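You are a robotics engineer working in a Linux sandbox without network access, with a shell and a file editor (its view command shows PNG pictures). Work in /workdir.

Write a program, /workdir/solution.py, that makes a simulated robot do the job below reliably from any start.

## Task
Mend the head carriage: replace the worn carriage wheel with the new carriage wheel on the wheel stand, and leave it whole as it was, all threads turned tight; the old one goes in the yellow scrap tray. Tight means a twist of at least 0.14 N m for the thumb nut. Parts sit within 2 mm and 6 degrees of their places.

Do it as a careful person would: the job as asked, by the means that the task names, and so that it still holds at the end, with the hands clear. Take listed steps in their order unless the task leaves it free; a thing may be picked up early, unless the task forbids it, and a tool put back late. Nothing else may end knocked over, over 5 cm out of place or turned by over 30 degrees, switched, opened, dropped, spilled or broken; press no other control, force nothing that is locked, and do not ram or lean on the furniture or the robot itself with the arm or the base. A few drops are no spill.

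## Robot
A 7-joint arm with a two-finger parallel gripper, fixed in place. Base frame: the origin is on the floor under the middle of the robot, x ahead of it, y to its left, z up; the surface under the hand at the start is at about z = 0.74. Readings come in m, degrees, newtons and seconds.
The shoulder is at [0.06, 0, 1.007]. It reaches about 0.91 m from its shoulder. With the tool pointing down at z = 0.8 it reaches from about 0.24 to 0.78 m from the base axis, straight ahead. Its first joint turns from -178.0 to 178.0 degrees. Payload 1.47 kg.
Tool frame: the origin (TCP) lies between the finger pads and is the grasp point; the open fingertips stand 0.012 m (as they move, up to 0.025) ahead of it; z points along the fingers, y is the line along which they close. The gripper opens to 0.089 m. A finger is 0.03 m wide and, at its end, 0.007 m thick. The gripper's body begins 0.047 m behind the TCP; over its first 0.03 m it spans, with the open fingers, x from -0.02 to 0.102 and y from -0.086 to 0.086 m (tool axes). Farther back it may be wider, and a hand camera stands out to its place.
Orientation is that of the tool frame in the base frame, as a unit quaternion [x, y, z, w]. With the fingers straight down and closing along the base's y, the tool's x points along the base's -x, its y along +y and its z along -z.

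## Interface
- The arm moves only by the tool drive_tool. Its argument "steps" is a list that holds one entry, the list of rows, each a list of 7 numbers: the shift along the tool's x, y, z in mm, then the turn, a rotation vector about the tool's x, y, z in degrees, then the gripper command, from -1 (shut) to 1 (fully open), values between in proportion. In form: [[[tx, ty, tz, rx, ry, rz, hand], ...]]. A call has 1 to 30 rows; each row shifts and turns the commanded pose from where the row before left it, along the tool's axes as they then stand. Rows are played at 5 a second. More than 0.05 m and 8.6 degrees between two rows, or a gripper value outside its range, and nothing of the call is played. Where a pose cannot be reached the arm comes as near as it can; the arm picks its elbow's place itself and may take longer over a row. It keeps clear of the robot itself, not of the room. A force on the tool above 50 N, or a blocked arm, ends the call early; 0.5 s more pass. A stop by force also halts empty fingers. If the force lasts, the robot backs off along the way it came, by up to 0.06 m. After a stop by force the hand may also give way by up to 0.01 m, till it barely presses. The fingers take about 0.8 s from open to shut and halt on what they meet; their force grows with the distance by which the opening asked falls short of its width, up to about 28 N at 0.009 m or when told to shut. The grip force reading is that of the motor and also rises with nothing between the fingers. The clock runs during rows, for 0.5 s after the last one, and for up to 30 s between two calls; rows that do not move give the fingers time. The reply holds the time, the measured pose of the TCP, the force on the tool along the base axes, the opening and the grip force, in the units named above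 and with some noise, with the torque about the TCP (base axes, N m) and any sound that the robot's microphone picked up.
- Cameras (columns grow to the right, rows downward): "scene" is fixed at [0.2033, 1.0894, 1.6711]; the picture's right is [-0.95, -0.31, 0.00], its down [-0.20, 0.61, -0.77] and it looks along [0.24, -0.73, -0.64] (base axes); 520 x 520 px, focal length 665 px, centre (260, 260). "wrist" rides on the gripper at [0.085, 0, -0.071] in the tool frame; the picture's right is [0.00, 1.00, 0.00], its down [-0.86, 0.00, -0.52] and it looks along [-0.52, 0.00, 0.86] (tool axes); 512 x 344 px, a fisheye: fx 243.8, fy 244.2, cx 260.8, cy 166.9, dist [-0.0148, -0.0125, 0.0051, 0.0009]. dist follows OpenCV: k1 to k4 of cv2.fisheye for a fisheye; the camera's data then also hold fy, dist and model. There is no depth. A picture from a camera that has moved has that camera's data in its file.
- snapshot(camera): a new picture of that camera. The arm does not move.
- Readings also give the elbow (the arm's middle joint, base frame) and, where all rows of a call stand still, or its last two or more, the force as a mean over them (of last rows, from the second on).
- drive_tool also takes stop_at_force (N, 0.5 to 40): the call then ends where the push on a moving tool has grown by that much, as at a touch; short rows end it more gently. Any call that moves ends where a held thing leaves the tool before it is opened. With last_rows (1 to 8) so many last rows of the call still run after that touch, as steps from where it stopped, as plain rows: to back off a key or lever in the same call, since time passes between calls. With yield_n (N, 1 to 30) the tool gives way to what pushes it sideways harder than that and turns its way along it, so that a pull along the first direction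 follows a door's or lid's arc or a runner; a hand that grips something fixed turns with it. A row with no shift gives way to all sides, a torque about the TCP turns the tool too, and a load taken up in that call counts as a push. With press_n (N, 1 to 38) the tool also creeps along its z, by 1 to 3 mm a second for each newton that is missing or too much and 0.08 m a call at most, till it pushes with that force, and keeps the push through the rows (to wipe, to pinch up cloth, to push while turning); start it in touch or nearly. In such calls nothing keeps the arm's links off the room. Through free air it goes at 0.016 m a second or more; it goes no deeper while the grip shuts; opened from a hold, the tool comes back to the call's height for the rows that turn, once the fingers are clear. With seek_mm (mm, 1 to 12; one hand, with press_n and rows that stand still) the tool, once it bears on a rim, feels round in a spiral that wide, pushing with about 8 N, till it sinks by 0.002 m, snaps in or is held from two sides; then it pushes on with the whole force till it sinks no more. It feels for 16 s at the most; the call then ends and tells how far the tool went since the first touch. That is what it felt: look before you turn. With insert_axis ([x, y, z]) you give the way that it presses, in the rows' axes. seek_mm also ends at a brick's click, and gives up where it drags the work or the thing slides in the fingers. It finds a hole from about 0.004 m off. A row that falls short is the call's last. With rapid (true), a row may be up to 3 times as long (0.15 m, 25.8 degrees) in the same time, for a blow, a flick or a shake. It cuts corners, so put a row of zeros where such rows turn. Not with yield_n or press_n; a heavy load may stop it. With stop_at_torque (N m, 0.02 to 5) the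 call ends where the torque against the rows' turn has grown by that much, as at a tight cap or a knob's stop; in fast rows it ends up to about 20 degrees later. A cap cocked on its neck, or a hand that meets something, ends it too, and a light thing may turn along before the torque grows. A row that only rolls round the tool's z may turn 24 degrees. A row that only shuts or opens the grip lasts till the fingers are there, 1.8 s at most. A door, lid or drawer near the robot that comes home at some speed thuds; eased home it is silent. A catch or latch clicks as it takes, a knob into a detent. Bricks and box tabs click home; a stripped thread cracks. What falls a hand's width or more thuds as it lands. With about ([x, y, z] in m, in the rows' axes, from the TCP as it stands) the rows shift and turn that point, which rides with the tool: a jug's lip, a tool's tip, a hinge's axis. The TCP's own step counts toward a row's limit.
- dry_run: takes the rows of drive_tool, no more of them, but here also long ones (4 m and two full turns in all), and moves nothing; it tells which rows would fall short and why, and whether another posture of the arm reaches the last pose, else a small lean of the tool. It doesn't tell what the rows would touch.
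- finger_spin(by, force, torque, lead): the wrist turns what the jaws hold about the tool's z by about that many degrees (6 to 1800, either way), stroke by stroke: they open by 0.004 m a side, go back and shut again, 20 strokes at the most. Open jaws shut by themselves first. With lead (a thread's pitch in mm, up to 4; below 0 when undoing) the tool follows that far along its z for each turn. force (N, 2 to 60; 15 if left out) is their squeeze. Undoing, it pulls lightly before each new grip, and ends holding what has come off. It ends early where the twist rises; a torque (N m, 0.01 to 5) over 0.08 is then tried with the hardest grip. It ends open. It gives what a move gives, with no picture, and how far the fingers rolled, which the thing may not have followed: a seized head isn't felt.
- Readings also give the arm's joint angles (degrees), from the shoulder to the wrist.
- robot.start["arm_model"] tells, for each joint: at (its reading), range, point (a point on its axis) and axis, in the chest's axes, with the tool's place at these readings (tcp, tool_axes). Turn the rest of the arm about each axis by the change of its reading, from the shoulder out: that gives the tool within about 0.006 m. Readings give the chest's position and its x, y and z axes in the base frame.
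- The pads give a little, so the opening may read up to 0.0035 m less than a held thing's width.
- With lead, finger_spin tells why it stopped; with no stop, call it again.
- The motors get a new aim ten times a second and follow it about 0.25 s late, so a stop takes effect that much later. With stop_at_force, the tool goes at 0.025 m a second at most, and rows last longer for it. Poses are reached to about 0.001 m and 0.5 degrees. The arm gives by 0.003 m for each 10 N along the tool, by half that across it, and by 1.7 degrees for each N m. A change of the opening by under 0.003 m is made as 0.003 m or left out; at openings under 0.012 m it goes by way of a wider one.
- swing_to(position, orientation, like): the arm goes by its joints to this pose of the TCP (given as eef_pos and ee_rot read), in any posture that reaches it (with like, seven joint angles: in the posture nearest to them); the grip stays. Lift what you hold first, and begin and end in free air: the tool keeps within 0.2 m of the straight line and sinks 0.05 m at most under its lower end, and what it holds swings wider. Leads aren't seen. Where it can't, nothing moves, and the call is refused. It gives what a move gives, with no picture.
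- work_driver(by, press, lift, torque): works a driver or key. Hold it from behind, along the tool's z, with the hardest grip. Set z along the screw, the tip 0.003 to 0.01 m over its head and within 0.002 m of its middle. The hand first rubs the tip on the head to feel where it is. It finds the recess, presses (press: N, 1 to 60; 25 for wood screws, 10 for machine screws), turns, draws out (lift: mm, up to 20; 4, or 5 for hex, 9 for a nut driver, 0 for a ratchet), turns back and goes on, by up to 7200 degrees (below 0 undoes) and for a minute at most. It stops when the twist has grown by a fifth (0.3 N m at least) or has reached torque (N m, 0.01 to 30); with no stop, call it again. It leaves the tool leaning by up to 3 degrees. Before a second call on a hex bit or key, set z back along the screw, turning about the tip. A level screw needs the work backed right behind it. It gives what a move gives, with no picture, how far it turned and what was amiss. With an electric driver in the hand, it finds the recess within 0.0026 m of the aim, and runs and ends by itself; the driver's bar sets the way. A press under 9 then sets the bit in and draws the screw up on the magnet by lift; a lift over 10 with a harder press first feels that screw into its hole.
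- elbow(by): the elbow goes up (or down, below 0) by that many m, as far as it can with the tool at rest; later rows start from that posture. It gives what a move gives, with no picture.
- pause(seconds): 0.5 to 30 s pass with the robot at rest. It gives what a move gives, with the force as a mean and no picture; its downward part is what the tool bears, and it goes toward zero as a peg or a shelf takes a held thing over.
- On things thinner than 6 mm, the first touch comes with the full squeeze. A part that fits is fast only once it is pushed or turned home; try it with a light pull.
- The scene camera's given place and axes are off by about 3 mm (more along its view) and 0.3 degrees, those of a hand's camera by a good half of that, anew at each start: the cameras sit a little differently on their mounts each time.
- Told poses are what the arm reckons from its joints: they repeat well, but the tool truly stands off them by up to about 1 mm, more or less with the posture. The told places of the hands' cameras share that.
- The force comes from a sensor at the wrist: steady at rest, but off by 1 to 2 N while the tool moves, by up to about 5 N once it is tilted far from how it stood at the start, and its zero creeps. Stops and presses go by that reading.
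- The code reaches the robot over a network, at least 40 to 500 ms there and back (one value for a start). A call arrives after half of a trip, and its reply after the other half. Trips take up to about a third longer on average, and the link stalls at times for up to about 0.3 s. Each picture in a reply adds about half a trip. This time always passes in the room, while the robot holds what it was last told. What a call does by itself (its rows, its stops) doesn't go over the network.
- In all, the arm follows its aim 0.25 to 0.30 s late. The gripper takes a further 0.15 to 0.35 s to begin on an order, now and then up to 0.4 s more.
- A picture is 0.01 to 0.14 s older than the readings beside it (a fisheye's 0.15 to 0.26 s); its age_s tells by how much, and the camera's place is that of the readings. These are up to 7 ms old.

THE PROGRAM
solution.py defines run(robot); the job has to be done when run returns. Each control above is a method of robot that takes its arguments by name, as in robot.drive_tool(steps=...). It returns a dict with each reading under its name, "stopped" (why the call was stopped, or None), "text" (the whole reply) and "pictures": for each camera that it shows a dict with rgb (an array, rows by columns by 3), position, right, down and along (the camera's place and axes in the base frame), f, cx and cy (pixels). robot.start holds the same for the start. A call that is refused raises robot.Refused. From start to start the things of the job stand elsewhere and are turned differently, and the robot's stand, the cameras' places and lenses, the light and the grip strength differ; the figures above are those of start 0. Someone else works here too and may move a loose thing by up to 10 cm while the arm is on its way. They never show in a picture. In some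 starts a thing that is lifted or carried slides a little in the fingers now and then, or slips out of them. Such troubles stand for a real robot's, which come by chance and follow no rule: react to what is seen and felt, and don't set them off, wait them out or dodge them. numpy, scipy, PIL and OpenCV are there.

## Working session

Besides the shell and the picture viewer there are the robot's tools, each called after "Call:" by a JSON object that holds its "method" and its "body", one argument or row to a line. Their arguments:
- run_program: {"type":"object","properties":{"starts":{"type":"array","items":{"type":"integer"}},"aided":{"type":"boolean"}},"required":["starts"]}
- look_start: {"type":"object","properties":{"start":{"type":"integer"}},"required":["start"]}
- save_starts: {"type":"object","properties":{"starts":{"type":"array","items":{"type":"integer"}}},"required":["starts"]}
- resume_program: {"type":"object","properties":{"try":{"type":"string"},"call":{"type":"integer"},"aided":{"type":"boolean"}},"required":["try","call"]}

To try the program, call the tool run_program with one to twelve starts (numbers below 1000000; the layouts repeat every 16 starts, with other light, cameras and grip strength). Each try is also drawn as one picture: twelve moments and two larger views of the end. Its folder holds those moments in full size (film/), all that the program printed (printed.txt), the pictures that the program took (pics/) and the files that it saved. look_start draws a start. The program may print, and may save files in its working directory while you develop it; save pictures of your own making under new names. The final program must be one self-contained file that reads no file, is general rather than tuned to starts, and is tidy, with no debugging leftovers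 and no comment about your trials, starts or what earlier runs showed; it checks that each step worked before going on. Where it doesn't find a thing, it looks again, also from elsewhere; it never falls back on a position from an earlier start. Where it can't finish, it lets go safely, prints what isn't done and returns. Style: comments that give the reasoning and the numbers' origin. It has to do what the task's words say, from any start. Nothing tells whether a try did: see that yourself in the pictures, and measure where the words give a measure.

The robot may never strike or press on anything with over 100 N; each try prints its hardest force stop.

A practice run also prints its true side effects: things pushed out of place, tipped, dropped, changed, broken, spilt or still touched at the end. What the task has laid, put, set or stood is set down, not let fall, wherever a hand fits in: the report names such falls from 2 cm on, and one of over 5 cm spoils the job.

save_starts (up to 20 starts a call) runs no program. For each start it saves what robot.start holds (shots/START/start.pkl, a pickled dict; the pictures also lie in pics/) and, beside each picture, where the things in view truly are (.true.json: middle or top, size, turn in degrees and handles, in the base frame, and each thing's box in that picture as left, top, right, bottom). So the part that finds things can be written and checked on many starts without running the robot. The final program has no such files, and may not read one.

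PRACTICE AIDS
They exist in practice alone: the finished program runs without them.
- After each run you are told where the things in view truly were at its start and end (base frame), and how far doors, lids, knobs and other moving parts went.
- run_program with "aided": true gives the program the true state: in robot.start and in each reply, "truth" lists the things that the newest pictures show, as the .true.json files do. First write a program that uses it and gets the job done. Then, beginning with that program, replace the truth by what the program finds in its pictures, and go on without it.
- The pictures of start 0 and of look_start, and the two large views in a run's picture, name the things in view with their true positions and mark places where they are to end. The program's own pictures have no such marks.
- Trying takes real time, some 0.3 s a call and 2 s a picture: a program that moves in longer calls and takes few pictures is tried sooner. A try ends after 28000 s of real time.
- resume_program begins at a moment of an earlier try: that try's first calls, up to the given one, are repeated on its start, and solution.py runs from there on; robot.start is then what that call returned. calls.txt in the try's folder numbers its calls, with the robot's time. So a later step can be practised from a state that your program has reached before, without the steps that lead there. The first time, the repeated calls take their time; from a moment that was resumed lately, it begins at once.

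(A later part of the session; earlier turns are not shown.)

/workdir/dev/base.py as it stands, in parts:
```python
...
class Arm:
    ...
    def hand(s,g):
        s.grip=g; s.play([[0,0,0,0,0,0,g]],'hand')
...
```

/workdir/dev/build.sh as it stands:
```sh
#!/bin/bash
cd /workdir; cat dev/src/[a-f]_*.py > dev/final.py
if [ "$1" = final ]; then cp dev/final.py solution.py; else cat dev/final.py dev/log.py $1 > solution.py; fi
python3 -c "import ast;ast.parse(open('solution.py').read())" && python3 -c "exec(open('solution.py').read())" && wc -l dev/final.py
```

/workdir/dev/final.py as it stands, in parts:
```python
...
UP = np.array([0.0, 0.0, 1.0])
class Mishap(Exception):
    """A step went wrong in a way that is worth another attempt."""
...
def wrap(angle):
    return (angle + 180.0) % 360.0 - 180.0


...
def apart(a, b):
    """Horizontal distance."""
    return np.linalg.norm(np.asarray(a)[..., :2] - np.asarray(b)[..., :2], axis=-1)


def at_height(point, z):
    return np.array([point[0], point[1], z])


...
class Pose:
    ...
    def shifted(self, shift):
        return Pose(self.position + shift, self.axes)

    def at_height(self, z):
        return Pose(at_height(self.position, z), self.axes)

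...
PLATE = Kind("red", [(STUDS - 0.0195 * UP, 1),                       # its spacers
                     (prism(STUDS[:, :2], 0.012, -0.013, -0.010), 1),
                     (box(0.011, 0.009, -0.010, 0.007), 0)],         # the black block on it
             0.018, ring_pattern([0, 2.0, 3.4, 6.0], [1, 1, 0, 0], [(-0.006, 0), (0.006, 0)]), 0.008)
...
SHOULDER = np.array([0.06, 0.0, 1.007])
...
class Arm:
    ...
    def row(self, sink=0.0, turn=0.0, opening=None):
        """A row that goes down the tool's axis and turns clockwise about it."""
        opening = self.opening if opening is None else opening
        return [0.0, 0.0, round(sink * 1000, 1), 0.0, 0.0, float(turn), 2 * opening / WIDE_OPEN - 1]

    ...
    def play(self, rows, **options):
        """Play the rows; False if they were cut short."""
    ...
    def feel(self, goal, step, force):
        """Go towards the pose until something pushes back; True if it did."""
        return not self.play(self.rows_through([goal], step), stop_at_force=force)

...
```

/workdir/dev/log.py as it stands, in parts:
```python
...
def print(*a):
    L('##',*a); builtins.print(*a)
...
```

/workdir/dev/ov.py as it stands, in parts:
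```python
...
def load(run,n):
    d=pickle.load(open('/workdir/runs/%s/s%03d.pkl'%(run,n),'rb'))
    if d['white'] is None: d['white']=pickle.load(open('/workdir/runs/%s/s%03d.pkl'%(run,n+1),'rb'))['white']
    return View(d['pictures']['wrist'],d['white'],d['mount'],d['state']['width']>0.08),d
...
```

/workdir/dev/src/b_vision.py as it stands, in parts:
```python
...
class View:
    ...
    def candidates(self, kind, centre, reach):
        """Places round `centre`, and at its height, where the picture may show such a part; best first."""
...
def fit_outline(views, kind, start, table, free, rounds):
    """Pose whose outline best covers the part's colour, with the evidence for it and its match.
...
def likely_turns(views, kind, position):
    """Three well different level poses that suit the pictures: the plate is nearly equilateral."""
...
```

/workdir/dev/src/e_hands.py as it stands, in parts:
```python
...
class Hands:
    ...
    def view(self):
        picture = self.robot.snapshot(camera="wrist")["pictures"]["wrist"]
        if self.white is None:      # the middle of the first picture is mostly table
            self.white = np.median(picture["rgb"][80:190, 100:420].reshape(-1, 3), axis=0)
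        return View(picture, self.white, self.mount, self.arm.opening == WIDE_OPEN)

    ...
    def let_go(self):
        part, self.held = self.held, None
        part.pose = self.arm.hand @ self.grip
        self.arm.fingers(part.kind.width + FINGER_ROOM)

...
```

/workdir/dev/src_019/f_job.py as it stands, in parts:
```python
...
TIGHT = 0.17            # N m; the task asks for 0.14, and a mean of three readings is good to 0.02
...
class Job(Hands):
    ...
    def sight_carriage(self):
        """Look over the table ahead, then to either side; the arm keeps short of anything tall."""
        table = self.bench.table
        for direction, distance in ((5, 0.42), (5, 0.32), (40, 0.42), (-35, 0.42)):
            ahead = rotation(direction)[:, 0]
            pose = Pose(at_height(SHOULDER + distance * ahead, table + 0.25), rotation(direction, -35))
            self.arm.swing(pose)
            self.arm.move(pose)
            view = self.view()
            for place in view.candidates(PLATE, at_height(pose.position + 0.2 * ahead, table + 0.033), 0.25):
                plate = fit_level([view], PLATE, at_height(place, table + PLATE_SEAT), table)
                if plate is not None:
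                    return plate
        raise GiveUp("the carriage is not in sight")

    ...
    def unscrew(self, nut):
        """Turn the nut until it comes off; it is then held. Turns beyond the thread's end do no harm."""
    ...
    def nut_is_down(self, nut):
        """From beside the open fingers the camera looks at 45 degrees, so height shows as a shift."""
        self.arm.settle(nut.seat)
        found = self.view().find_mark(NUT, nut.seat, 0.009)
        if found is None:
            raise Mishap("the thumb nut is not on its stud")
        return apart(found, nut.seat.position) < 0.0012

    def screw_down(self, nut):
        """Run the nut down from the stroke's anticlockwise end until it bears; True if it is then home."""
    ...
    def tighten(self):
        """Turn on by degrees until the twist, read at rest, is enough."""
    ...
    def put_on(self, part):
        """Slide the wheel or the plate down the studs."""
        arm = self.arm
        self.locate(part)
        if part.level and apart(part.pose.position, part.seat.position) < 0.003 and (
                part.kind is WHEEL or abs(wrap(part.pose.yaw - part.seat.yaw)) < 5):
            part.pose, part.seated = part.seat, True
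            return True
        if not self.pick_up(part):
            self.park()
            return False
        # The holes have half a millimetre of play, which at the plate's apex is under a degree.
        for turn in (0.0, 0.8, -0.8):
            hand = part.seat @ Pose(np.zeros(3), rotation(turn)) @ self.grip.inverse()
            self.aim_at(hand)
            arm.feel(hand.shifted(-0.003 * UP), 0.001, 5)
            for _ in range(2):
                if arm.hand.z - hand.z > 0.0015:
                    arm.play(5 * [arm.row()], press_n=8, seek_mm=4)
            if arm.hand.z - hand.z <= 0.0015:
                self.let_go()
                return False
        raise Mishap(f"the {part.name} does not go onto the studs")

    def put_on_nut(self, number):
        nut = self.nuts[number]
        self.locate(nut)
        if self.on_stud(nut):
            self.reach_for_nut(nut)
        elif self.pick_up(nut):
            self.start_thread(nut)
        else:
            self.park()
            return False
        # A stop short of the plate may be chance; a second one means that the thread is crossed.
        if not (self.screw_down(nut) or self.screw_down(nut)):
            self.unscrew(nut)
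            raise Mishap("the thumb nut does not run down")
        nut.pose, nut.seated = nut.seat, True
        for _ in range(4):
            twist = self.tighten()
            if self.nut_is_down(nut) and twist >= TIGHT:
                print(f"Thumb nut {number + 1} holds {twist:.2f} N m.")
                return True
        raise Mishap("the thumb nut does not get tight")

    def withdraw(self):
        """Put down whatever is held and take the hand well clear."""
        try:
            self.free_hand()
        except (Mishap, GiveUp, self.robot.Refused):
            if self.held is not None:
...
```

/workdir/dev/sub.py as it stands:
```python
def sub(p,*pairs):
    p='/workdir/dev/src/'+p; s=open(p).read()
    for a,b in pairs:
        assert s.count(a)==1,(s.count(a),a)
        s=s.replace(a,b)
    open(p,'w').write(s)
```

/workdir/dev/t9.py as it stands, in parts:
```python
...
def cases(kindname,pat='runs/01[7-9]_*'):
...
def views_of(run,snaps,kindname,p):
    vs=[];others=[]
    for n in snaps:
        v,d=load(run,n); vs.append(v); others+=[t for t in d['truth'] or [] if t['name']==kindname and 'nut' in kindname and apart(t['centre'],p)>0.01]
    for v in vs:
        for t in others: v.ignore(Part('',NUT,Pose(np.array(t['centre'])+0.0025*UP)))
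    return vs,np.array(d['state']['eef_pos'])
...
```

```bash
cd /workdir; cat > dev/t11.py <<'E'
exec(open('/workdir/dev/t9.py').read().split("if __name__")[0])
rng=np.random.default_rng(1)
for run,snaps,table,p,yaw,tilt,l in cases('plate'):
    vs,tcp=views_of(run,snaps,'front plate',p)
    mid=p+[0.007,0,0]+rng.uniform(-1,1,3)*[0.007,0.007,0.008]+[0,0,0.003]
    fits=[fit_outline(vs,PLATE,fit_outline(vs,PLATE,s,table,range(6),1)[0],table,range(6),3) for s in likely_turns(vs,PLATE,mid)]
    fits.sort(key=lambda f:-f[1])
    print(run,'z%.3f'%p[2],' | '.join('%4.0f t%2.0f %.2f m%.2f'%(wrap(f[0].yaw-yaw-90),f[0].tilt,f[1]/fits[0][1],f[2]) for f in fits))
E
cat > dev/t12.py <<'E'
exec(open('/workdir/dev/t9.py').read().split("if __name__")[0])
for r in sorted(glob.glob('runs/01[7-9]_*')+glob.glob('runs/02*')):
    run=r[5:]; lines=open(r+'/log.txt').read().split('\n')
    i=[k for k,l in enumerate(lines) if l.startswith('< find_carriage')][0]
    table=float(re.search(r'table ([\d.]+)',lines[i])[1]); pos=np.array([float(x) for x in re.search(r'\[(.*?)\]',lines[i])[1].split()])
    sn=[int(l.split()[1]) for l in lines[:i] if 'snap' in l][-3:]
    vs=[load(run,n)[0] for n in sn]
    fits=sorted([fit_outline(vs,PLATE,s,table,[0,1,5],3) for s in likely_turns(vs,PLATE,pos+[0.003,0.002,0])],key=lambda f:-f[1])
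    v=load(run,1)[0]; out=[]
    for place in v.candidates(PLATE,np.array([0.68,0.05,0.773]),0.25):
        f=max([fit_outline([v],PLATE,s,0.74,[0,1,5],3) for s in likely_turns([v],PLATE,at_height(place,0.7835))],key=lambda f:f[1])
        out.append('%.0fmm y%.0f m%.2f'%(apart(f[0].position,pos)*1000,f[0].yaw,f[2]))
    print(run,' | '.join('%4.0f m%.2f'%(f[0].yaw,f[2]) for f in fits),'  sight',out)
E
(python3 dev/t11.py > tmp/p.txt &  python3 dev/t12.py > tmp/n.txt; wait); cat tmp/p.txt tmp/n.txt
```

```text
018_start0 z0.753   -0 t 0 1.00 m0.93 |  115 t 2 0.77 m0.70 | -120 t 3 0.75 m0.69
018_start0 z0.753   -0 t 1 1.00 m0.94 |  115 t 1 0.77 m0.70 | -118 t 4 0.75 m0.69
018_start0 z0.778   -0 t 1 1.00 m0.90 | -127 t12 0.74 m0.70 |  115 t 1 0.74 m0.65
018_start13 z0.753   -0 t 0 1.00 m0.91 | -115 t 0 0.75 m0.68 |  115 t 1 0.75 m0.68
018_start15 z0.753    0 t 0 1.00 m0.88 | -115 t 1 0.75 m0.66 |  122 t 2 0.74 m0.65
018_start4 z0.753   -0 t 0 1.00 m0.90 |  114 t 1 0.77 m0.68 | -117 t 2 0.75 m0.67
018_start7 z0.753    0 t 0 1.00 m0.91 |  115 t 1 0.77 m0.69 | -121 t 3 0.75 m0.68
018_start8 z0.753    1 t 0 1.00 m0.91 |  117 t 0 0.75 m0.67 | -115 t 0 0.75 m0.67
019_start10 z0.753   -1 t 0 1.00 m0.92 |  114 t 2 0.75 m0.67 | -117 t 1 0.74 m0.67
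019_start10 z0.753   -1 t 1 1.00 m0.92 |  114 t 2 0.76 m0.68 | -122 t 2 0.73 m0.68
019_start10 z0.753   -1 t 0 1.00 m0.93 |  115 t 1 0.76 m0.69 | -124 t 2 0.73 m0.68
019_start10 z0.778   -1 t 1 1.00 m0.88 | -129 t13 0.72 m0.67 |  127 t12 0.72 m0.66
019_start12 z0.753   -0 t 0 1.00 m0.91 | -115 t 0 0.76 m0.69 |  115 t 1 0.75 m0.68
019_start12 z0.753   -0 t 0 1.00 m0.92 | -116 t 1 0.76 m0.69 |  115 t 3 0.75 m0.69
019_start12 z0.778    0 t 0 1.00 m0.89 | -128 t12 0.73 m0.67 |  115 t 2 0.72 m0.64
019_start13 z0.753   -0 t 0 1.00 m0.91 |  115 t 0 0.76 m0.69 | -119 t 2 0.74 m0.68
019_start13 z0.753    0 t 0 1.00 m0.91 |  115 t 2 0.77 m0.68 | -116 t 4 0.75 m0.68
019_start13 z0.778    0 t 1 1.00 m0.88 | -128 t14 0.74 m0.68 |  116 t 1 0.73 m0.64
019_start14 z0.753    0 t 0 1.00 m0.93 |  115 t 2 0.76 m0.69 | -119 t 4 0.74 m0.68
019_start14 z0.753    0 t 0 1.00 m0.93 |  116 t 2 0.76 m0.69 | -118 t 2 0.74 m0.68
019_start14 z0.753    0 t 0 1.00 m0.94 |  115 t 2 0.77 m0.70 | -116 t 2 0.74 m0.68
019_start14 z0.778   -0 t 0 1.00 m0.89 | -127 t13 0.74 m0.69 |  115 t 1 0.74 m0.64
019_start15 z0.753    1 t 0 1.00 m0.88 |  116 t 0 0.75 m0.66 | -116 t 0 0.75 m0.66
019_start15 z0.753    0 t 0 1.00 m0.88 |  116 t 0 0.76 m0.66 | -116 t 0 0.76 m0.66
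019_start15 z0.778    0 t 1 1.00 m0.87 | -126 t12 0.76 m0.69 |  115 t 2 0.75 m0.65
019_start15 z0.778    0 t 1 1.00 m0.88 | -126 t12 0.76 m0.70 |  115 t 1 0.75 m0.65
019_start2 z0.753    0 t 0 1.00 m0.92 |  115 t 0 0.75 m0.68 | -116 t 1 0.73 m0.67
019_start2 z0.753    0 t 0 1.00 m0.92 |  115 t 1 0.75 m0.68 | -117 t 2 0.74 m0.68
019_start2 z0.778   -1 t 1 1.00 m0.90 | -116 t 2 0.73 m0.65 |  114 t 2 0.72 m0.65
019_start3 z0.753   -0 t 1 1.00 m0.92 |  115 t 3 0.77 m0.68 | -122 t 3 0.75 m0.68
019_start3 z0.753    0 t 0 1.00 m0.92 |  115 t 1 0.77 m0.70 | -121 t 4 0.75 m0.69
019_start3 z0.778    0 t 1 1.00 m0.88 | -129 t12 0.74 m0.69 |  115 t 1 0.74 m0.64
019_start3 z0.778   -0 t 1 1.00 m0.88 | -127 t12 0.74 m0.69 |  115 t 1 0.74 m0.64
019_start4 z0.753   -0 t 0 1.00 m0.90 |  116 t 1 0.77 m0.67 | -115 t 1 0.75 m0.67
019_start4 z0.753    1 t 0 1.00 m0.90 |  115 t 1 0.77 m0.68 | -115 t 1 0.76 m0.68
019_start4 z0.778   -0 t 0 1.00 m0.87 |  115 t 2 0.74 m0.64 | -124 t11 0.74 m0.67
019_start5 z0.753    0 t 0 1.00 m0.91 |  115 t 1 0.74 m0.66 | -116 t 0 0.74 m0.67
019_start5 z0.753    0 t 0 1.00 m0.92 |  116 t 1 0.74 m0.67 | -116 t 4 0.73 m0.67
019_start5 z0.778    0 t 0 1.00 m0.89 | -128 t12 0.73 m0.69 |  115 t 1 0.72 m0.64
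019_start5 z0.778   -0 t 1 1.00 m0.89 | -128 t13 0.73 m0.68 |  115 t 1 0.72 m0.64
019_start7 z0.753    0 t 0 1.00 m0.91 |  116 t 2 0.78 m0.69 | -120 t 1 0.75 m0.68
019_start7 z0.753    0 t 0 1.00 m0.91 |  116 t 1 0.78 m0.69 | -123 t 0 0.75 m0.68
019_start7 z0.778   -0 t 1 1.00 m0.89 | -128 t12 0.74 m0.69 |  115 t 2 0.74 m0.65
019_start7 z0.778   -0 t 1 1.00 m0.90 | -128 t11 0.74 m0.70 |  116 t 1 0.74 m0.66
019_start8 z0.753    1 t 1 1.00 m0.91 |  116 t 2 0.76 m0.68 | -116 t 2 0.76 m0.68
019_start8 z0.753    0 t 2 1.00 m0.91 |  115 t 1 0.76 m0.68 | -116 t 3 0.75 m0.68
019_start8 z0.778    0 t 1 1.00 m0.88 | -115 t 0 0.73 m0.64 |  115 t 1 0.73 m0.64
019_start9 z0.753   -0 t 1 1.00 m0.91 |  115 t 0 0.76 m0.67 | -117 t 1 0.74 m0.67
019_start9 z0.753   -0 t 0 1.00 m0.91 |  115 t 0 0.75 m0.67 | -117 t 2 0.74 m0.67
019_start9 z0.778   -0 t 1 1.00 m0.88 | -129 t13 0.73 m0.68 |  115 t 1 0.72 m0.63
017_start0    0 m0.92 |  118 m0.69 | -125 m0.65   sight ['0mm y-0 m0.91']
017_start8   -0 m0.86 | -119 m0.62 |  119 m0.62   sight ['1mm y0 m0.85']
018_start0    0 m0.86 |  118 m0.59 | -126 m0.58   sight ['1mm y0 m0.91']
018_start13   -0 m0.76 | -121 m0.52 |  122 m0.52   sight ['3mm y1 m0.86']
018_start15    1 m0.78 |  118 m0.55 | -124 m0.54   sight ['1mm y0 m0.75']
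018_start4   -1 m0.81 | -125 m0.57 |  123 m0.57   sight ['3mm y-0 m0.90', '214mm y-13 m0.84']
018_start7    0 m0.73 |  121 m0.51 | -124 m0.51   sight ['2mm y1 m0.84']
018_start8   -0 m0.82 | -120 m0.57 |  122 m0.56   sight ['1mm y-0 m0.86']
019_start10   -1 m0.73 | -122 m0.51 |  123 m0.51   sight ['1mm y-0 m0.87']
019_start12   -0 m0.81 | -122 m0.55 |  121 m0.55   sight ['2mm y0 m0.88']
019_start13   -0 m0.77 | -121 m0.53 |  121 m0.52   sight ['4mm y1 m0.86']
019_start14    1 m0.84 |  119 m0.60 | -124 m0.58   sight ['2mm y-1 m0.93']
019_start15    1 m0.78 |  119 m0.55 | -124 m0.55   sight ['1mm y0 m0.76']
019_start2   -0 m0.80 | -122 m0.58 |  121 m0.58   sight ['3mm y0 m0.87']
019_start3    0 m0.83 |  121 m0.57 | -124 m0.57   sight ['2mm y1 m0.88']
019_start4   -0 m0.81 |  123 m0.57 | -126 m0.57   sight ['4mm y-1 m0.91', '214mm y-14 m0.83']
019_start5    0 m0.77 |  119 m0.53 | -124 m0.53   sight ['1mm y1 m0.79']
019_start7    0 m0.72 |  120 m0.52 | -125 m0.51   sight ['2mm y1 m0.84']
019_start8   -0 m0.81 | -120 m0.56 |  122 m0.56   sight ['1mm y0 m0.85']
019_start9    1 m0.82 | -125 m0.58 |  120 m0.57   sight ['3mm y-0 m0.83']
```

```bash
cd /workdir; python3 - <<'E'
exec(open('dev/ov.py').read())
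v,d=load('019_start4',1)
for t in d['truth']: print(t['name'],t.get('centre'),t.get('size'))
cv2.imwrite('tmp/a.png',cv2.resize(np.uint8(np.clip(v.rgb*150,0,255)),None,fx=2,fy=2)[...,::-1])
E
python3 - <<'E'
import json,glob,collections
for s in range(16):
    names=collections.Counter()
    for f in glob.glob(f'/workdir/shots/{s}/**/*scene*.true.json',recursive=True):
        d=json.load(open(f)); d=d if isinstance(d,list) else d.get('things',d)
        for t in d: names[t['name']]+=1
    print(s,[n for n in names if n not in('carriage wheel','front plate','thumb nut','worn carriage wheel','yellow scrap tray','wheel stand','scrap tray','carriage leaflet')])
E
```

```text
carriage wheel [0.666, 0.01, 0.759] [0.024, 0.024, 0.01]
carriage wheel [0.523, -0.087, 0.757] [0.024, 0.024, 0.01]
front plate [0.636, 0.038, 0.778] [0.08, 0.085, 0.027]
thumb nut [0.666, 0.066, 0.78] [0.025, 0.025, 0.014]
thumb nut [0.666, 0.01, 0.78] [0.025, 0.025, 0.014]
thumb nut [0.605, 0.038, 0.78] [0.025, 0.025, 0.014]
worn carriage wheel [0.605, 0.038, 0.759] [0.024, 0.024, 0.01]
yellow scrap tray None [0.088, 0.108]
wheel stand [0.523, -0.087, 0.748] [0.05, 0.05, 0.017]
scrap tray [0.645, 0.268, 0.752] [0.1, 0.12, 0.025]
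gold stepper driver [0.608, -0.245, 0.755] [0.016, 0.02, 0.023]
carriage leaflet [0.84, 0.051, 0.873] [0.42, 0.193, 0.265]
blue stepper driver [0.66, -0.245, 0.755] [0.016, 0.02, 0.023]
blue stepper driver [0.608, -0.295, 0.755] [0.016, 0.02, 0.023]
antistatic mat [0.66, -0.27, 0.742] [0.1, 0.15, 0.004]
0 []
1 []
2 []
3 []
4 []
5 []
6 []
7 ['gold stepper driver', 'blue stepper driver']
8 ['gold stepper driver', 'blue stepper driver']
9 ['gold stepper driver']
10 ['gold stepper driver']
11 []
12 ['gold stepper driver', 'blue stepper driver', 'antistatic mat']
13 ['gold stepper driver']
14 []
15 []
```

View /workdir/tmp/a.png

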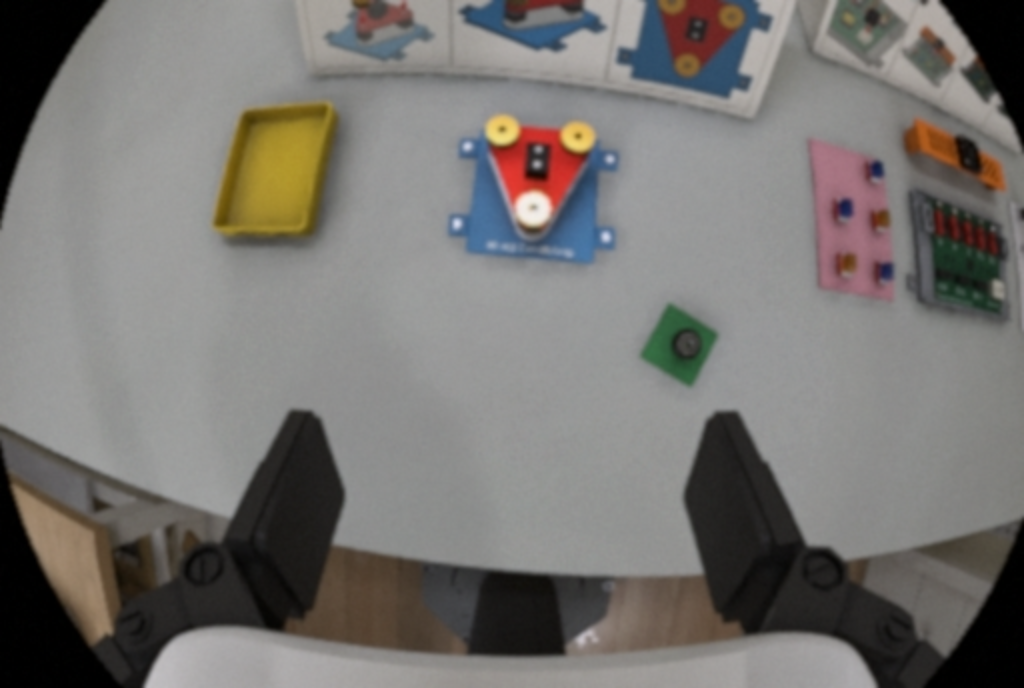

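```bash
cd /workdir; python3 - <<'E'
exec(open('dev/sub.py').read())
sub('f_job.py',
('''            for place in view.candidates(PLATE, at_height(pose.position + 0.2 * ahead, table + 0.033), 0.25):
''','''            places = view.candidates(PLATE, at_height(pose.position + 0.2 * ahead, table + 0.033), 0.25)
            # Nearest first, for the leaflet behind the carriage shows pictures of it.
            for place in sorted(places, key=lambda place: apart(place, SHOULDER)):
'''),
('''            arm.feel(hand.shifted(-0.003 * UP), 0.001, 5)
            for _ in range(2):
                if arm.hand.z - hand.z > 0.0015:
                    arm.play(5 * [arm.row()], press_n=8, seek_mm=4)
            if arm.hand.z - hand.z <= 0.0015:
                self.let_go()
                return False
        raise Mishap(f"the {part.name} does not go onto the studs")
''','''            # A firmer push gets past friction on the stud; the spiral is for a hole that has missed it.
            slide = partial(arm.feel, hand.shifted(-0.003 * UP), 0.001)
            seek = partial(arm.play, 5 * [arm.row()], press_n=8, seek_mm=4)
            for push in (partial(slide, 5), partial(slide, 8), seek, seek):
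                push()
                if arm.hand.z - hand.z <= 0.0015:
                    self.let_go()
                    return False
        raise Mishap(f"the {part.name} does not go onto the studs")
'''),
('''        # A stop short of the plate may be chance; a second one means that the thread is crossed.
        if not (self.screw_down(nut) or self.screw_down(nut)):
            self.unscrew(nut)
            raise Mishap("the thumb nut does not run down")
        nut.pose, nut.seated = nut.seat, True
        for _ in range(4):
            twist = self.tighten()
            if self.nut_is_down(nut) and twist >= TIGHT:
                print(f"Thumb nut {number + 1} holds {twist:.2f} N m.")
                return True
        raise Mishap("the thumb nut does not get tight")
''','''        for _ in range(4):
            # The moving sensor's noise may stop a stroke; three stops short of the plate mean a crossed thread.
            if not any(self.screw_down(nut) for _ in range(3)):
                self.unscrew(nut)
                raise Mishap("the thumb nut does not run down")
            nut.pose, nut.seated = nut.seat, True
            twist = self.tighten()
            if self.nut_is_down(nut) and twist >= TIGHT:
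                print(f"Thumb nut {number + 1} holds {twist:.2f} N m.")
                return True
        raise Mishap("the thumb nut does not get tight")
'''))
E
for d in runs/019_*; do echo -n "${d:9} "; grep -E '^< (tighten|screw_down)' $d/log.txt | awk '{printf "%s ", substr($3,1,5)}'; echo; done; grep -h -A14 '^> tighten' runs/019_start{3,8,9}/log.txt | grep -E 'drive|tighten' | cut -c1-150 | head -90
```

```text
start10 True 0.213 True 0.236 True 0.216 
start12 True 0.243 True 0.226 True 0.216 
start13 True 0.223 False True 0.0 0.0 0.0 0.0 True 0.243 True 0.25 
start14 True 0.21 True 0.216 True 0.233 
start15 True 0.22 True 0.216 True 0.229 
start2 True 0.22 True 0.216 True 0.226 
start3 True 0.219 True 0.24 True 0.253 
start4 True 0.223 True 0.213 True 0.229 
start5 True 0.216 True 0.21 True 0.219 
start7 True 0.21 True 0.21 True 0.243 
start8 True 0.21 False True 0.22 True 0.21 
start9 True 0.213 True 0.213 True 0.219 
> tighten
      drive2 c427 t1105 [0.6536 0.1385 0.7834] [30.  -0.   0.1] F [-1.2, -0.6, 0.3] Tz 0.01 w 0.0312 j [6, -5, -14]  
      drive1 c428 t1106 [0.6541 0.1379 0.7833] [30.  0.  0.] F [-0.1, -1.7, 0.0] Tz 0.02 w 0.024 j [6, -5, -14]  
      drive30 c429 t1107 [0.6541 0.1379 0.7833] [29.5  0.   0. ] F [-0.5, -1.2, 0.0] Tz -0.08 w 0.024 j [6, -5, -14] {'stop_at_torque': 0.12} stopped 
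      drive2 c430 t1109 [0.6541 0.1379 0.7833] [29.3  0.   0. ] F [-0.7, -1.0, 0.1] Tz 0.18 w 0.024 j [6, -5, -13]  
      drive2 c431 t1110 [0.6541 0.1379 0.7833] [28.1  0.   0. ] F [-0.5, -0.8, 0.2] Tz 0.21 w 0.024 j [6, -4, -12]  
      drive2 c432 t1111 [0.6541 0.1379 0.7833] [27.4 -0.   0.1] F [-0.7, -1.0, 0.3] Tz 0.24 w 0.024 j [6, -4, -12]  
      drive2 c433 t1112 [0.6541 0.1379 0.7833] [26.2 -0.   0.1] F [-1.0, -0.8, 0.4] Tz 0.24 w 0.024 j [5, -4, -11]  
      drive1 c434 t1114 [0.6541 0.138  0.7833] [25.7 -0.   0.1] F [-1.3, -0.6, 0.3] Tz 0.01 w 0.0312 j [5, -4, -10]  
< tighten 0.21999999999999997 cpu 0.0
      drive2 c435 t1115 [0.6545 0.1387 0.7834] [30.3 -0.   0.1] F [-1.1, -0.7, 0.4] Tz 0.01 w 0.0312 j [6, -5, -14]  
      drive2 c436 t1116 [0.6535 0.1391 0.7835] [29.7 -0.   0.1] F [-1.1, -0.6, 0.1] Tz 0.01 w 0.0312 j [6, -5, -14]  
      drive2 c437 t1118 [0.6533 0.1382 0.7835] [30.3 -0.1  0.1] F [-0.8, -0.4, 0.0] Tz 0.0 w 0.0312 j [6, -5, -14]  
> tighten
      drive2 c494 t1300 [0.7144 0.166  0.7834] [80.3  0.   0. ] F [-1.0, -0.6, 0.1] Tz 0.02 w 0.0312 j [17, -15, -59]  
      drive1 c495 t1301 [0.7148 0.1659 0.7834] [80.3  0.1 -0.1] F [0.2, -0.6, 0.1] Tz 0.02 w 0.024 j [17, -15, -59]  
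      drive30 c496 t1303 [0.7149 0.1659 0.7834] [79.9 -0.  -0.2] F [-0.4, -0.9, -0.1] Tz -0.03 w 0.024 j [17, -15, -58] {'stop_at_torque': 0.12} stopp
      drive2 c497 t1304 [0.7148 0.1659 0.7834] [79.7  0.1 -0.1] F [-0.5, -1.2, 0.1] Tz 0.26 w 0.024 j [17, -15, -58]  
      drive2 c498 t1305 [0.7148 0.1659 0.7834] [78.6  0.1 -0.1] F [-0.8, -0.7, -0.1] Tz 0.25 w 0.024 j [17, -15, -57]  
      drive2 c499 t1306 [0.7148 0.1659 0.7834] [77.7 -0.1 -0.1] F [-0.3, -0.8, -0.1] Tz 0.27 w 0.024 j [16, -15, -56]  
      drive1 c500 t1308 [0.7149 0.166  0.7834] [77.2 -0.  -0.2] F [-0.4, -0.7, -0.1] Tz 0.01 w 0.0312 j [16, -15, -56]  
< tighten 0.24 cpu 0.0
      drive2 c501 t1309 [0.7149 0.166  0.7835] [80.6 -0.  -0.2] F [-0.9, -0.7, -0.4] Tz 0.01 w 0.0312 j [17, -15, -59]  
> tighten
      drive2 c558 t1493 [0.7141 0.111  0.7835] [-20.7   0.    0.1] F [-1.1, -0.6, -0.4] Tz 0.01 w 0.0312 j [9, -8, 34]  
      drive1 c559 t1495 [0.7139 0.1104 0.7834] [-20.7   0.    0.1] F [-0.9, -0.1, -0.3] Tz 0.03 w 0.024 j [9, -8, 34]  
      drive30 c560 t1496 [0.7139 0.1104 0.7834] [-21.4  -0.1   0.1] F [-1.1, -0.2, -0.4] Tz -0.03 w 0.024 j [9, -8, 35] {'stop_at_torque': 0.12} stopp
      drive2 c561 t1497 [0.714  0.1104 0.7834] [-21.6  -0.1   0.1] F [-1.0, -0.7, -0.3] Tz 0.27 w 0.024 j [9, -8, 35]  
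      drive2 c562 t1498 [0.714  0.1105 0.7834] [-22.7  -0.1   0.1] F [-0.8, -0.7, -0.1] Tz 0.25 w 0.024 j [8, -7, 36]  
      drive2 c563 t1500 [0.714  0.1105 0.7834] [-23.7  -0.1   0.1] F [-0.9, -0.2, -0.3] Tz 0.27 w 0.024 j [8, -7, 37]  
      drive1 c564 t1501 [0.7139 0.1105 0.7834] [-24.3  -0.1   0.1] F [-1.0, -0.3, -0.1] Tz 0.02 w 0.0312 j [8, -7, 38]  
< tighten 0.25333333333333335 cpu 0.0
      drive2 c565 t1502 [0.7139 0.1105 0.7833] [-20.5  -0.1   0.1] F [-1.4, -0.3, -0.3] Tz 0.02 w 0.0312 j [9, -8, 34]  
      drive2 c566 t1504 [0.7152 0.1104 0.7833] [-20.5  -0.1   0.1] F [-1.2, -0.4, -0.4] Tz 0.02 w 0.0312 j [9, -8, 34]  
      drive2 c567 t1505 [0.7139 0.1106 0.7839] [-20.5   0.4  -0.5] F [-0.5, -0.1, -0.3] Tz 0.01 w 0.0312 j [9, -8, 34]  
> tighten
      drive2 c454 t976 [ 0.6536 -0.0138  0.7819] [30.3 -0.2  0.4] F [-0.3, 0.3, -0.1] Tz -0.01 w 0.0312 j [14, -10, -25]  
      drive1 c455 t977 [ 0.6532 -0.0131  0.7819] [30.3 -0.3  0.5] F [-2.1, 2.1, 0.4] Tz 0.01 w 0.024 j [15, -10, -25]  
      drive30 c456 t978 [ 0.6532 -0.0131  0.7819] [29.7  0.1  0.4] F [-0.6, 1.2, -0.4] Tz -0.11 w 0.024 j [14, -10, -24] {'stop_at_torque': 0.12} stop
      drive2 c457 t979 [ 0.6532 -0.013   0.7819] [29.5  0.1  0.4] F [-0.5, 0.5, -0.4] Tz 0.17 w 0.024 j [14, -10, -24]  
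      drive2 c458 t980 [ 0.6531 -0.013   0.7819] [28.4  0.   0.4] F [-0.5, 0.4, -0.2] Tz 0.2 w 0.024 j [14, -10, -23]  
      drive2 c459 t981 [ 0.6531 -0.013   0.7819] [27.7  0.   0.4] F [-0.2, 0.2, -0.2] Tz 0.23 w 0.024 j [14, -10, -22]  
      drive1 c460 t982 [ 0.6531 -0.013   0.7819] [27.1  0.   0.4] F [-0.3, 0.2, -0.2] Tz -0.01 w 0.0312 j [14, -10, -22]  
< tighten 0.21 cpu 0.0
      drive2 c461 t983 [ 0.6533 -0.0137  0.7821] [30.3  0.1  0.1] F [-0.4, 0.3, -0.3] Tz -0.01 w 0.0312 j [14, -11, -25]  
      drive2 c462 t984 [ 0.6543 -0.0135  0.7821] [30.3  0.1  0.1] F [-0.4, 0.4, -0.3] Tz -0.01 w 0.0312 j [14, -11, -25]  
      drive2 c463 t985 [ 0.6532 -0.0134  0.7832] [29.7 -0.4  0. ] F [-0.2, 0.5, -0.3] Tz -0.02 w 0.0312 j [14, -11, -24]  
> tighten
      drive2 c529 t1162 [0.7142 0.0148 0.7821] [80.4 -0.1  0.1] F [-0.3, -0.1, -0.4] Tz -0.01 w 0.0312 j [28, -24, -67]  
      drive1 c530 t1163 [0.7149 0.0145 0.7823] [80.4 -0.1 -0.1] F [2.1, -0.5, -0.4] Tz 0.0 w 0.0244 j [28, -24, -67]  
      drive30 c531 t1164 [0.7149 0.0146 0.7823] [79.7 -0.1  0.1] F [0.2, 0.3, 0.0] Tz -0.14 w 0.0244 j [28, -24, -66] {'stop_at_torque': 0.12} stopped
      drive2 c532 t1165 [0.7149 0.0146 0.7823] [79.4 -0.1  0.1] F [-0.1, 0.0, -0.1] Tz 0.15 w 0.0244 j [28, -24, -66]  
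      drive2 c533 t1166 [0.7149 0.0146 0.7823] [78.6 -0.1  0.1] F [-0.4, -0.1, -0.3] Tz 0.19 w 0.0244 j [27, -24, -65]  
      drive2 c534 t1167 [0.7149 0.0146 0.7823] [77.4 -0.1  0.1] F [-0.4, -0.1, -0.3] Tz 0.19 w 0.0244 j [27, -24, -64]  
      drive2 c535 t1168 [0.7149 0.0147 0.7823] [76.6 -0.1  0.1] F [-0.5, 0.1, -0.4] Tz 0.16 w 0.0244 j [27, -23, -63]  
      drive2 c536 t1169 [0.7149 0.0147 0.7823] [75.5 -0.1  0.1] F [-0.3, 0.1, -0.3] Tz 0.15 w 0.0244 j [27, -23, -62]  
      drive2 c537 t1170 [0.7149 0.0148 0.7823] [74.5 -0.1  0.1] F [-0.4, 0.1, -0.3] Tz 0.12 w 0.0244 j [26, -23, -61]  
      drive2 c538 t1171 [0.7149 0.0149 0.7823] [73.4 -0.2  0.1] F [-0.3, 0.1, -0.4] Tz 0.13 w 0.0244 j [26, -23, -60]  
      drive2 c539 t1172 [0.7149 0.0149 0.7823] [72.6 -0.1  0.1] F [-0.4, 0.1, -0.3] Tz 0.11 w 0.0244 j [26, -23, -60]  
      drive2 c540 t1173 [0.7148 0.0149 0.7823] [71.2 -0.1  0.1] F [-0.3, 0.1, -0.3] Tz 0.11 w 0.0244 j [26, -22, -58]  
      drive2 c541 t1174 [0.7148 0.0149 0.7823] [70.4 -0.1  0.1] F [-0.2, 0.0, -0.4] Tz 0.09 w 0.024 j [26, -22, -58]  
      drive2 c542 t1175 [0.7148 0.0149 0.7823] [69.5 -0.1  0.1] F [-0.5, 0.0, -0.4] Tz 0.06 w 0.024 j [26, -22, -57]  
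> tighten
      drive2 c609 t1356 [ 0.7143 -0.0406  0.7827] [-20.5   0.    0.1] F [-0.4, 0.0, -0.2] Tz -0.01 w 0.0312 j [21, -18, 26]  
      drive1 c610 t1358 [ 0.7145 -0.0399  0.7829] [-20.4   0.    0.2] F [0.4, 1.4, -0.1] Tz -0.01 w 0.0244 j [21, -18, 26]  
      drive30 c611 t1358 [ 0.7145 -0.0399  0.7829] [-21.   -0.1   0.1] F [-0.2, 1.2, -0.2] Tz -0.06 w 0.0244 j [21, -18, 27] {'stop_at_torque': 0.12} 
      drive2 c612 t1359 [ 0.7145 -0.0399  0.7829] [-21.2  -0.1   0.1] F [-0.3, 0.4, -0.1] Tz 0.16 w 0.0244 j [21, -18, 27]  
      drive2 c613 t1360 [ 0.7145 -0.0399  0.7829] [-22.4  -0.1   0.1] F [-0.4, 0.3, -0.1] Tz 0.22 w 0.0244 j [21, -18, 28]  
      drive2 c614 t1361 [ 0.7145 -0.0399  0.7829] [-23.2  -0.1   0. ] F [-0.5, 0.2, -0.1] Tz 0.22 w 0.0244 j [21, -18, 29]  
      drive1 c615 t1363 [ 0.7145 -0.0399  0.7829] [-23.7  -0.1   0. ] F [-0.5, 0.1, -0.1] Tz -0.02 w 0.0316 j [20, -18, 30]  
< tighten 0.21 cpu 0.0
      drive2 c616 t1364 [ 0.7147 -0.041   0.7817] [-20.5  -0.1   0.1] F [-0.6, 0.2, -0.1] Tz -0.01 w 0.0316 j [21, -18, 27]  
      drive2 c617 t1365 [ 0.7147 -0.0422  0.783 ] [-20.5   0.3  -0.2] F [-0.8, 0.0, -0.2] Tz -0.02 w 0.0316 j [21, -18, 26]  
      drive2 c618 t1366 [ 0.715  -0.0411  0.7818] [-20.5  -0.2   0. ] F [-0.7, 0.0, -0.1] Tz -0.02 w 0.0316 j [21, -18, 27]  
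> tighten
      drive2 c390 t1031 [0.5558 0.0374 0.7836] [29.5  0.1  0. ] F [0.2, 0.6, -0.5] Tz -0.02 w 0.0305 j [26, -14, -15]  
      drive1 c391 t1033 [0.5555 0.0378 0.7837] [29.7  0.1  0. ] F [0.0, 0.9, 0.1] Tz 0.0 w 0.0241 j [26, -14, -15]  
      drive30 c392 t1036 [0.5554 0.0378 0.7836] [26.5  0.1  0.1] F [0.3, 1.1, -0.1] Tz -0.11 w 0.0241 j [26, -14, -12] {'stop_at_torque': 0.12} stoppe
      drive2 c393 t1037 [0.5555 0.0378 0.7836] [26.1  0.1  0. ] F [0.0, 0.9, 0.1] Tz 0.14 w 0.0241 j [25, -14, -12]  
      drive2 c394 t1038 [0.5555 0.0378 0.7836] [25.   0.1  0. ] F [0.2, 0.5, -0.4] Tz 0.15 w 0.0241 j [25, -14, -11]  
      drive2 c395 t1039 [0.5555 0.0378 0.7836] [24.2  0.1  0. ] F [0.2, 1.0, -0.3] Tz 0.14 w 0.0241 j [25, -14, -10]  
      drive2 c396 t1040 [0.5556 0.0378 0.7836] [22.8  0.1  0. ] F [0.0, 0.5, -0.2] Tz 0.15 w 0.0241 j [25, -13, -9]  
      drive2 c397 t1042 [0.5556 0.0378 0.7836] [22.1  0.1  0. ] F [0.1, 0.6, 0.0] Tz 0.13 w 0.0241 j [25, -13, -8]  
      drive2 c398 t1043 [0.5556 0.0378 0.7836] [21.2  0.1  0.1] F [0.2, 1.0, 0.2] Tz 0.18 w 0.0241 j [24, -13, -8]  
      drive2 c399 t1044 [0.5556 0.0378 0.7836] [19.9  0.1  0. ] F [0.2, 0.9, -0.1] Tz 0.16 w 0.0241 j [24, -13, -6]  
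      drive2 c400 t1046 [0.5556 0.0378 0.7837] [19.2  0.1  0. ] F [0.0, 0.8, 0.2] Tz 0.17 w 0.0241 j [24, -13, -6]  
      drive2 c401 t1047 [0.5556 0.0378 0.7837] [18.1  0.1  0. ] F [-0.1, 0.8, 0.2] Tz 0.19 w 0.0241 j [24, -13, -5]  
      drive2 c402 t1048 [0.5556 0.0378 0.7837] [17.1  0.1  0. ] F [0.0, 0.8, 0.3] Tz 0.18 w 0.0241 j [24, -13, -4]  
      drive2 c403 t1049 [0.5556 0.0378 0.7837] [16.2  0.1  0. ] F [0.1, 0.6, 0.0] Tz 0.21 w 0.0241 j [24, -13, -3]  
> tighten
```

```bash
cd /workdir; python3 - <<'E'
import glob,re
for f in sorted(glob.glob('runs/01[89]_*/log.txt')):
    on=False
    for l in open(f):
        if l.startswith('> tighten'): on=True; seq=[]; y0=None
        elif l.startswith('< tighten'): on=False; print(f[5:17],' '.join(seq))
        elif on and 'drive' in l:
            tz=float(re.search(r'Tz (\S+)',l)[1]); yaw=float(re.findall(r'\[(.*?)\]',l)[1].split()[0])
            if y0 is None: y0=yaw
            seq.append(('[%.0f°]'%(y0-yaw) if 'drive30' in l else '')+'%d'%round(tz*100))
E
```

```text
018_start0/l 1 2 [0°]-9 16 18 19 18 18 20 20 18 21 21 24 0
018_start0/l 1 1 [0°]-17 18 19 20 21 18 21 22 0
018_start0/l 1 -1 [6°]-5 16 14 15 15 18 19 19 18 21 21 17 22 0
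019_start10/ 1 0 [1°]-13 16 17 17 19 19 21 22 22 23 1
019_start10/ 1 2 [1°]-5 25 24 25 2
019_start10/ 1 0 [1°]-7 15 16 16 14 14 4 13 10 6 10 15 17 21 23 24 0
019_start12/ 2 4 [0°]-2 26 26 27 2
019_start12/ 0 1 [0°]-16 20 20 20 18 17 16 14 13 13 9 6 6 11 13 14 21 25 22 0
019_start12/ 1 0 [1°]-14 10 7 8 12 16 16 15 19 19 20 21 22 22 24 1
019_start13/ 1 3 [1°]-10 16 19 20 21 19 23 22 25 2
019_start13/ 0 3 [30°]3 1
019_start13/ 2 1 [30°]2 1
019_start13/ 1 3 [30°]4 1
019_start13/ 1 2 [30°]3 2
019_start13/ 2 3 [0°]-22 18 25 24 30 1
019_start13/ 0 0 [1°]-1 25 24 26 1
019_start14/ -3 -4 [1°]-14 13 10 12 14 16 16 17 13 19 16 19 -2
019_start14/ -3 -2 [0°]-7 11 13 14 15 16 18 18 20 -3
019_start14/ -4 -3 [1°]-19 12 16 21 21 -3
019_start15/ 3 2 [1°]-11 18 18 17 14 16 12 8 11 16 19 20 22 23 23 25 27 3
019_start15/ 1 1 [1°]-14 17 21 21 23 24 1
019_start15/ 1 2 [1°]-11 22 25 25 1
019_start2/l 0 2 [0°]-9 20 21 25 0
019_start2/l 0 0 [1°]-14 14 14 16 17 18 19 20 20 21 21 23 0
019_start2/l 0 -1 [1°]-15 13 18 20 21 20 21 18 18 16 16 14 13 11 10 5 10 11 16 18 22 22 24 0
019_start3/l 1 2 [0°]-8 18 21 24 24 1
019_start3/l 2 2 [0°]-3 26 25 27 1
019_start3/l 1 3 [1°]-3 27 25 27 2
019_start4/l -3 -2 [0°]-16 15 23 20 -2
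019_start4/l -2 -3 [2°]-4 12 9 11 12 14 12 15 15 17 18 18 19 16 18 18 22 -3
019_start4/l -3 -1 [0°]-10 16 22 22 -3
019_start5/l -1 0 [1°]-14 15 18 17 20 20 22 -1
019_start5/l 0 1 [1°]-12 17 18 17 20 20 22 21 0
019_start5/l 1 2 [0°]-6 21 22 26 1
019_start7/l 0 0 [4°]-8 12 18 18 18 19 21 19 23 0
019_start7/l 0 1 [1°]-24 12 17 15 15 12 9 10 5 9 14 17 20 22 21 0
019_start7/l 0 1 [0°]-4 24 24 25 0
019_start8/l -1 1 [1°]-11 17 20 23 -1
019_start8/l -1 0 [1°]-14 15 19 19 16 15 12 13 11 11 9 6 8 11 12 17 19 23 21 -2
019_start8/l -1 -1 [0°]-6 16 22 22 -2
019_start9/l -2 0 [3°]-11 14 15 14 15 13 18 16 17 19 18 21 -2
019_start9/l -2 -2 [1°]-17 10 12 9 10 7 4 7 11 13 17 14 17 17 18 16 20 16 19 16 23 -2
019_start9/l -2 -2 [1°]-15 13 14 12 11 10 9 6 3 8 12 16 17 17 17 18 21 21 -2
```

```bash
cd /workdir; dev/build.sh; for f in dev/src/*.py; do awk -v f=$f 'length>110{print f":"NR": "length": "$0}' $f; done; python3 - <<'E'
import ast,collections,re
src=open('/workdir/dev/final.py').read(); t=ast.parse(src)
defs=set()
for n in ast.walk(t):
    if isinstance(n,(ast.FunctionDef,ast.ClassDef)): defs.add(n.name)
    elif isinstance(n,ast.Name) and isinstance(n.ctx,ast.Store): defs.add(n.id)
    elif isinstance(n,ast.Attribute) and isinstance(n.ctx,ast.Store): defs.add(n.attr)
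    elif isinstance(n,ast.alias): defs.add(n.asname or n.name)
loads=collections.Counter()
for n in ast.walk(t):
    if isinstance(n,ast.Name) and isinstance(n.ctx,ast.Load): loads[n.id]+=1
    elif isinstance(n,ast.Attribute) and isinstance(n.ctx,ast.Load): loads[n.attr]+=1
print([d for d in defs if not loads[d]])
for f in ast.walk(t):
    if isinstance(f,ast.FunctionDef):
        st={n.id for n in ast.walk(f) if isinstance(n,ast.Name) and isinstance(n.ctx,ast.Store)}|{a.arg for a in f.args.args}
        ld={n.id for n in ast.walk(f) if isinstance(n,ast.Name) and isinstance(n.ctx,ast.Load)}
        if st-ld-{'_'}: print(f.name,st-ld)
E
```

```text
1369 dev/final.py
dev/src/b_vision.py:70: 114:                 nuts = ndimage.binary_dilation(ndimage.binary_fill_holes(self.evidence("gold") > 0), iterations=2)
dev/src/b_vision.py:112: 112:         scores = cv2.matchTemplate(patch, np.nan_to_num(kind.mark), cv2.TM_CCOEFF_NORMED, mask=np.uint8(counts))
dev/src/d_bench.py:62: 112:             lift.append((np.maximum(heights[1][self.cells(passing)], self.table + 0.028) - passing[:, 2]).max())
dev/src/e_hands.py:30: 111:     return [(cost + abs(shift) * 300, Pose(pose.position, own), Pose(pose.position + shift * axes[:, 0], axes))
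dev/src/e_hands.py:97: 115:             if part is not None and other is not part and other.kind.colour == part.kind.colour and not other.lost:
dev/src/e_hands.py:122: 111:                     if self.bench.safe_to_visit(place) and all(apart(place, other) > 0.015 for other in found):
dev/src/e_hands.py:154: 111:         """Of options that begin with a cost and a pose of the hand, the best that the arm can come down to."""
dev/src/e_hands.py:168: 112:                            + 5 * blocked + abs(wrap(hand.yaw - bearing(hand.position))) / 200, hand, own, cost))
dev/src/e_hands.py:261: 117:         for spot in bench.free_spots(part.kind.radius + (0.02 if part.kind is PLATE else 0.03), here.position, part):
dev/src/e_hands.py:267: 115:                 awkward = abs(abs(yaw) - 90) / 30 + abs(hand.yaw - here.yaw) / 200 if pitch < -30 else turned / 200
dev/src/f_job.py:104: 111:             STAND, at_height(bench.carriage.position, bench.table + 0.004), 0.4) if bench.safe_to_visit(place)]
dev/src/f_job.py:112: 117:         place = min(stands, key=lambda place: apart(place, bench.carriage.position), default=bench.carriage.position)
dev/src/f_job.py:271: 114:                 hand = self.resting_pose(middle, rotation(bearing(middle) + turn, lean), bench.table + TRAY_FLOOR)
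dev/src/f_job.py:342: 112:             # The moving sensor's noise may stop a stroke; three stops short of the plate mean a crossed thread.
['_', '__post_init__', 'run', '__matmul__']
on_stud {'self'}
```

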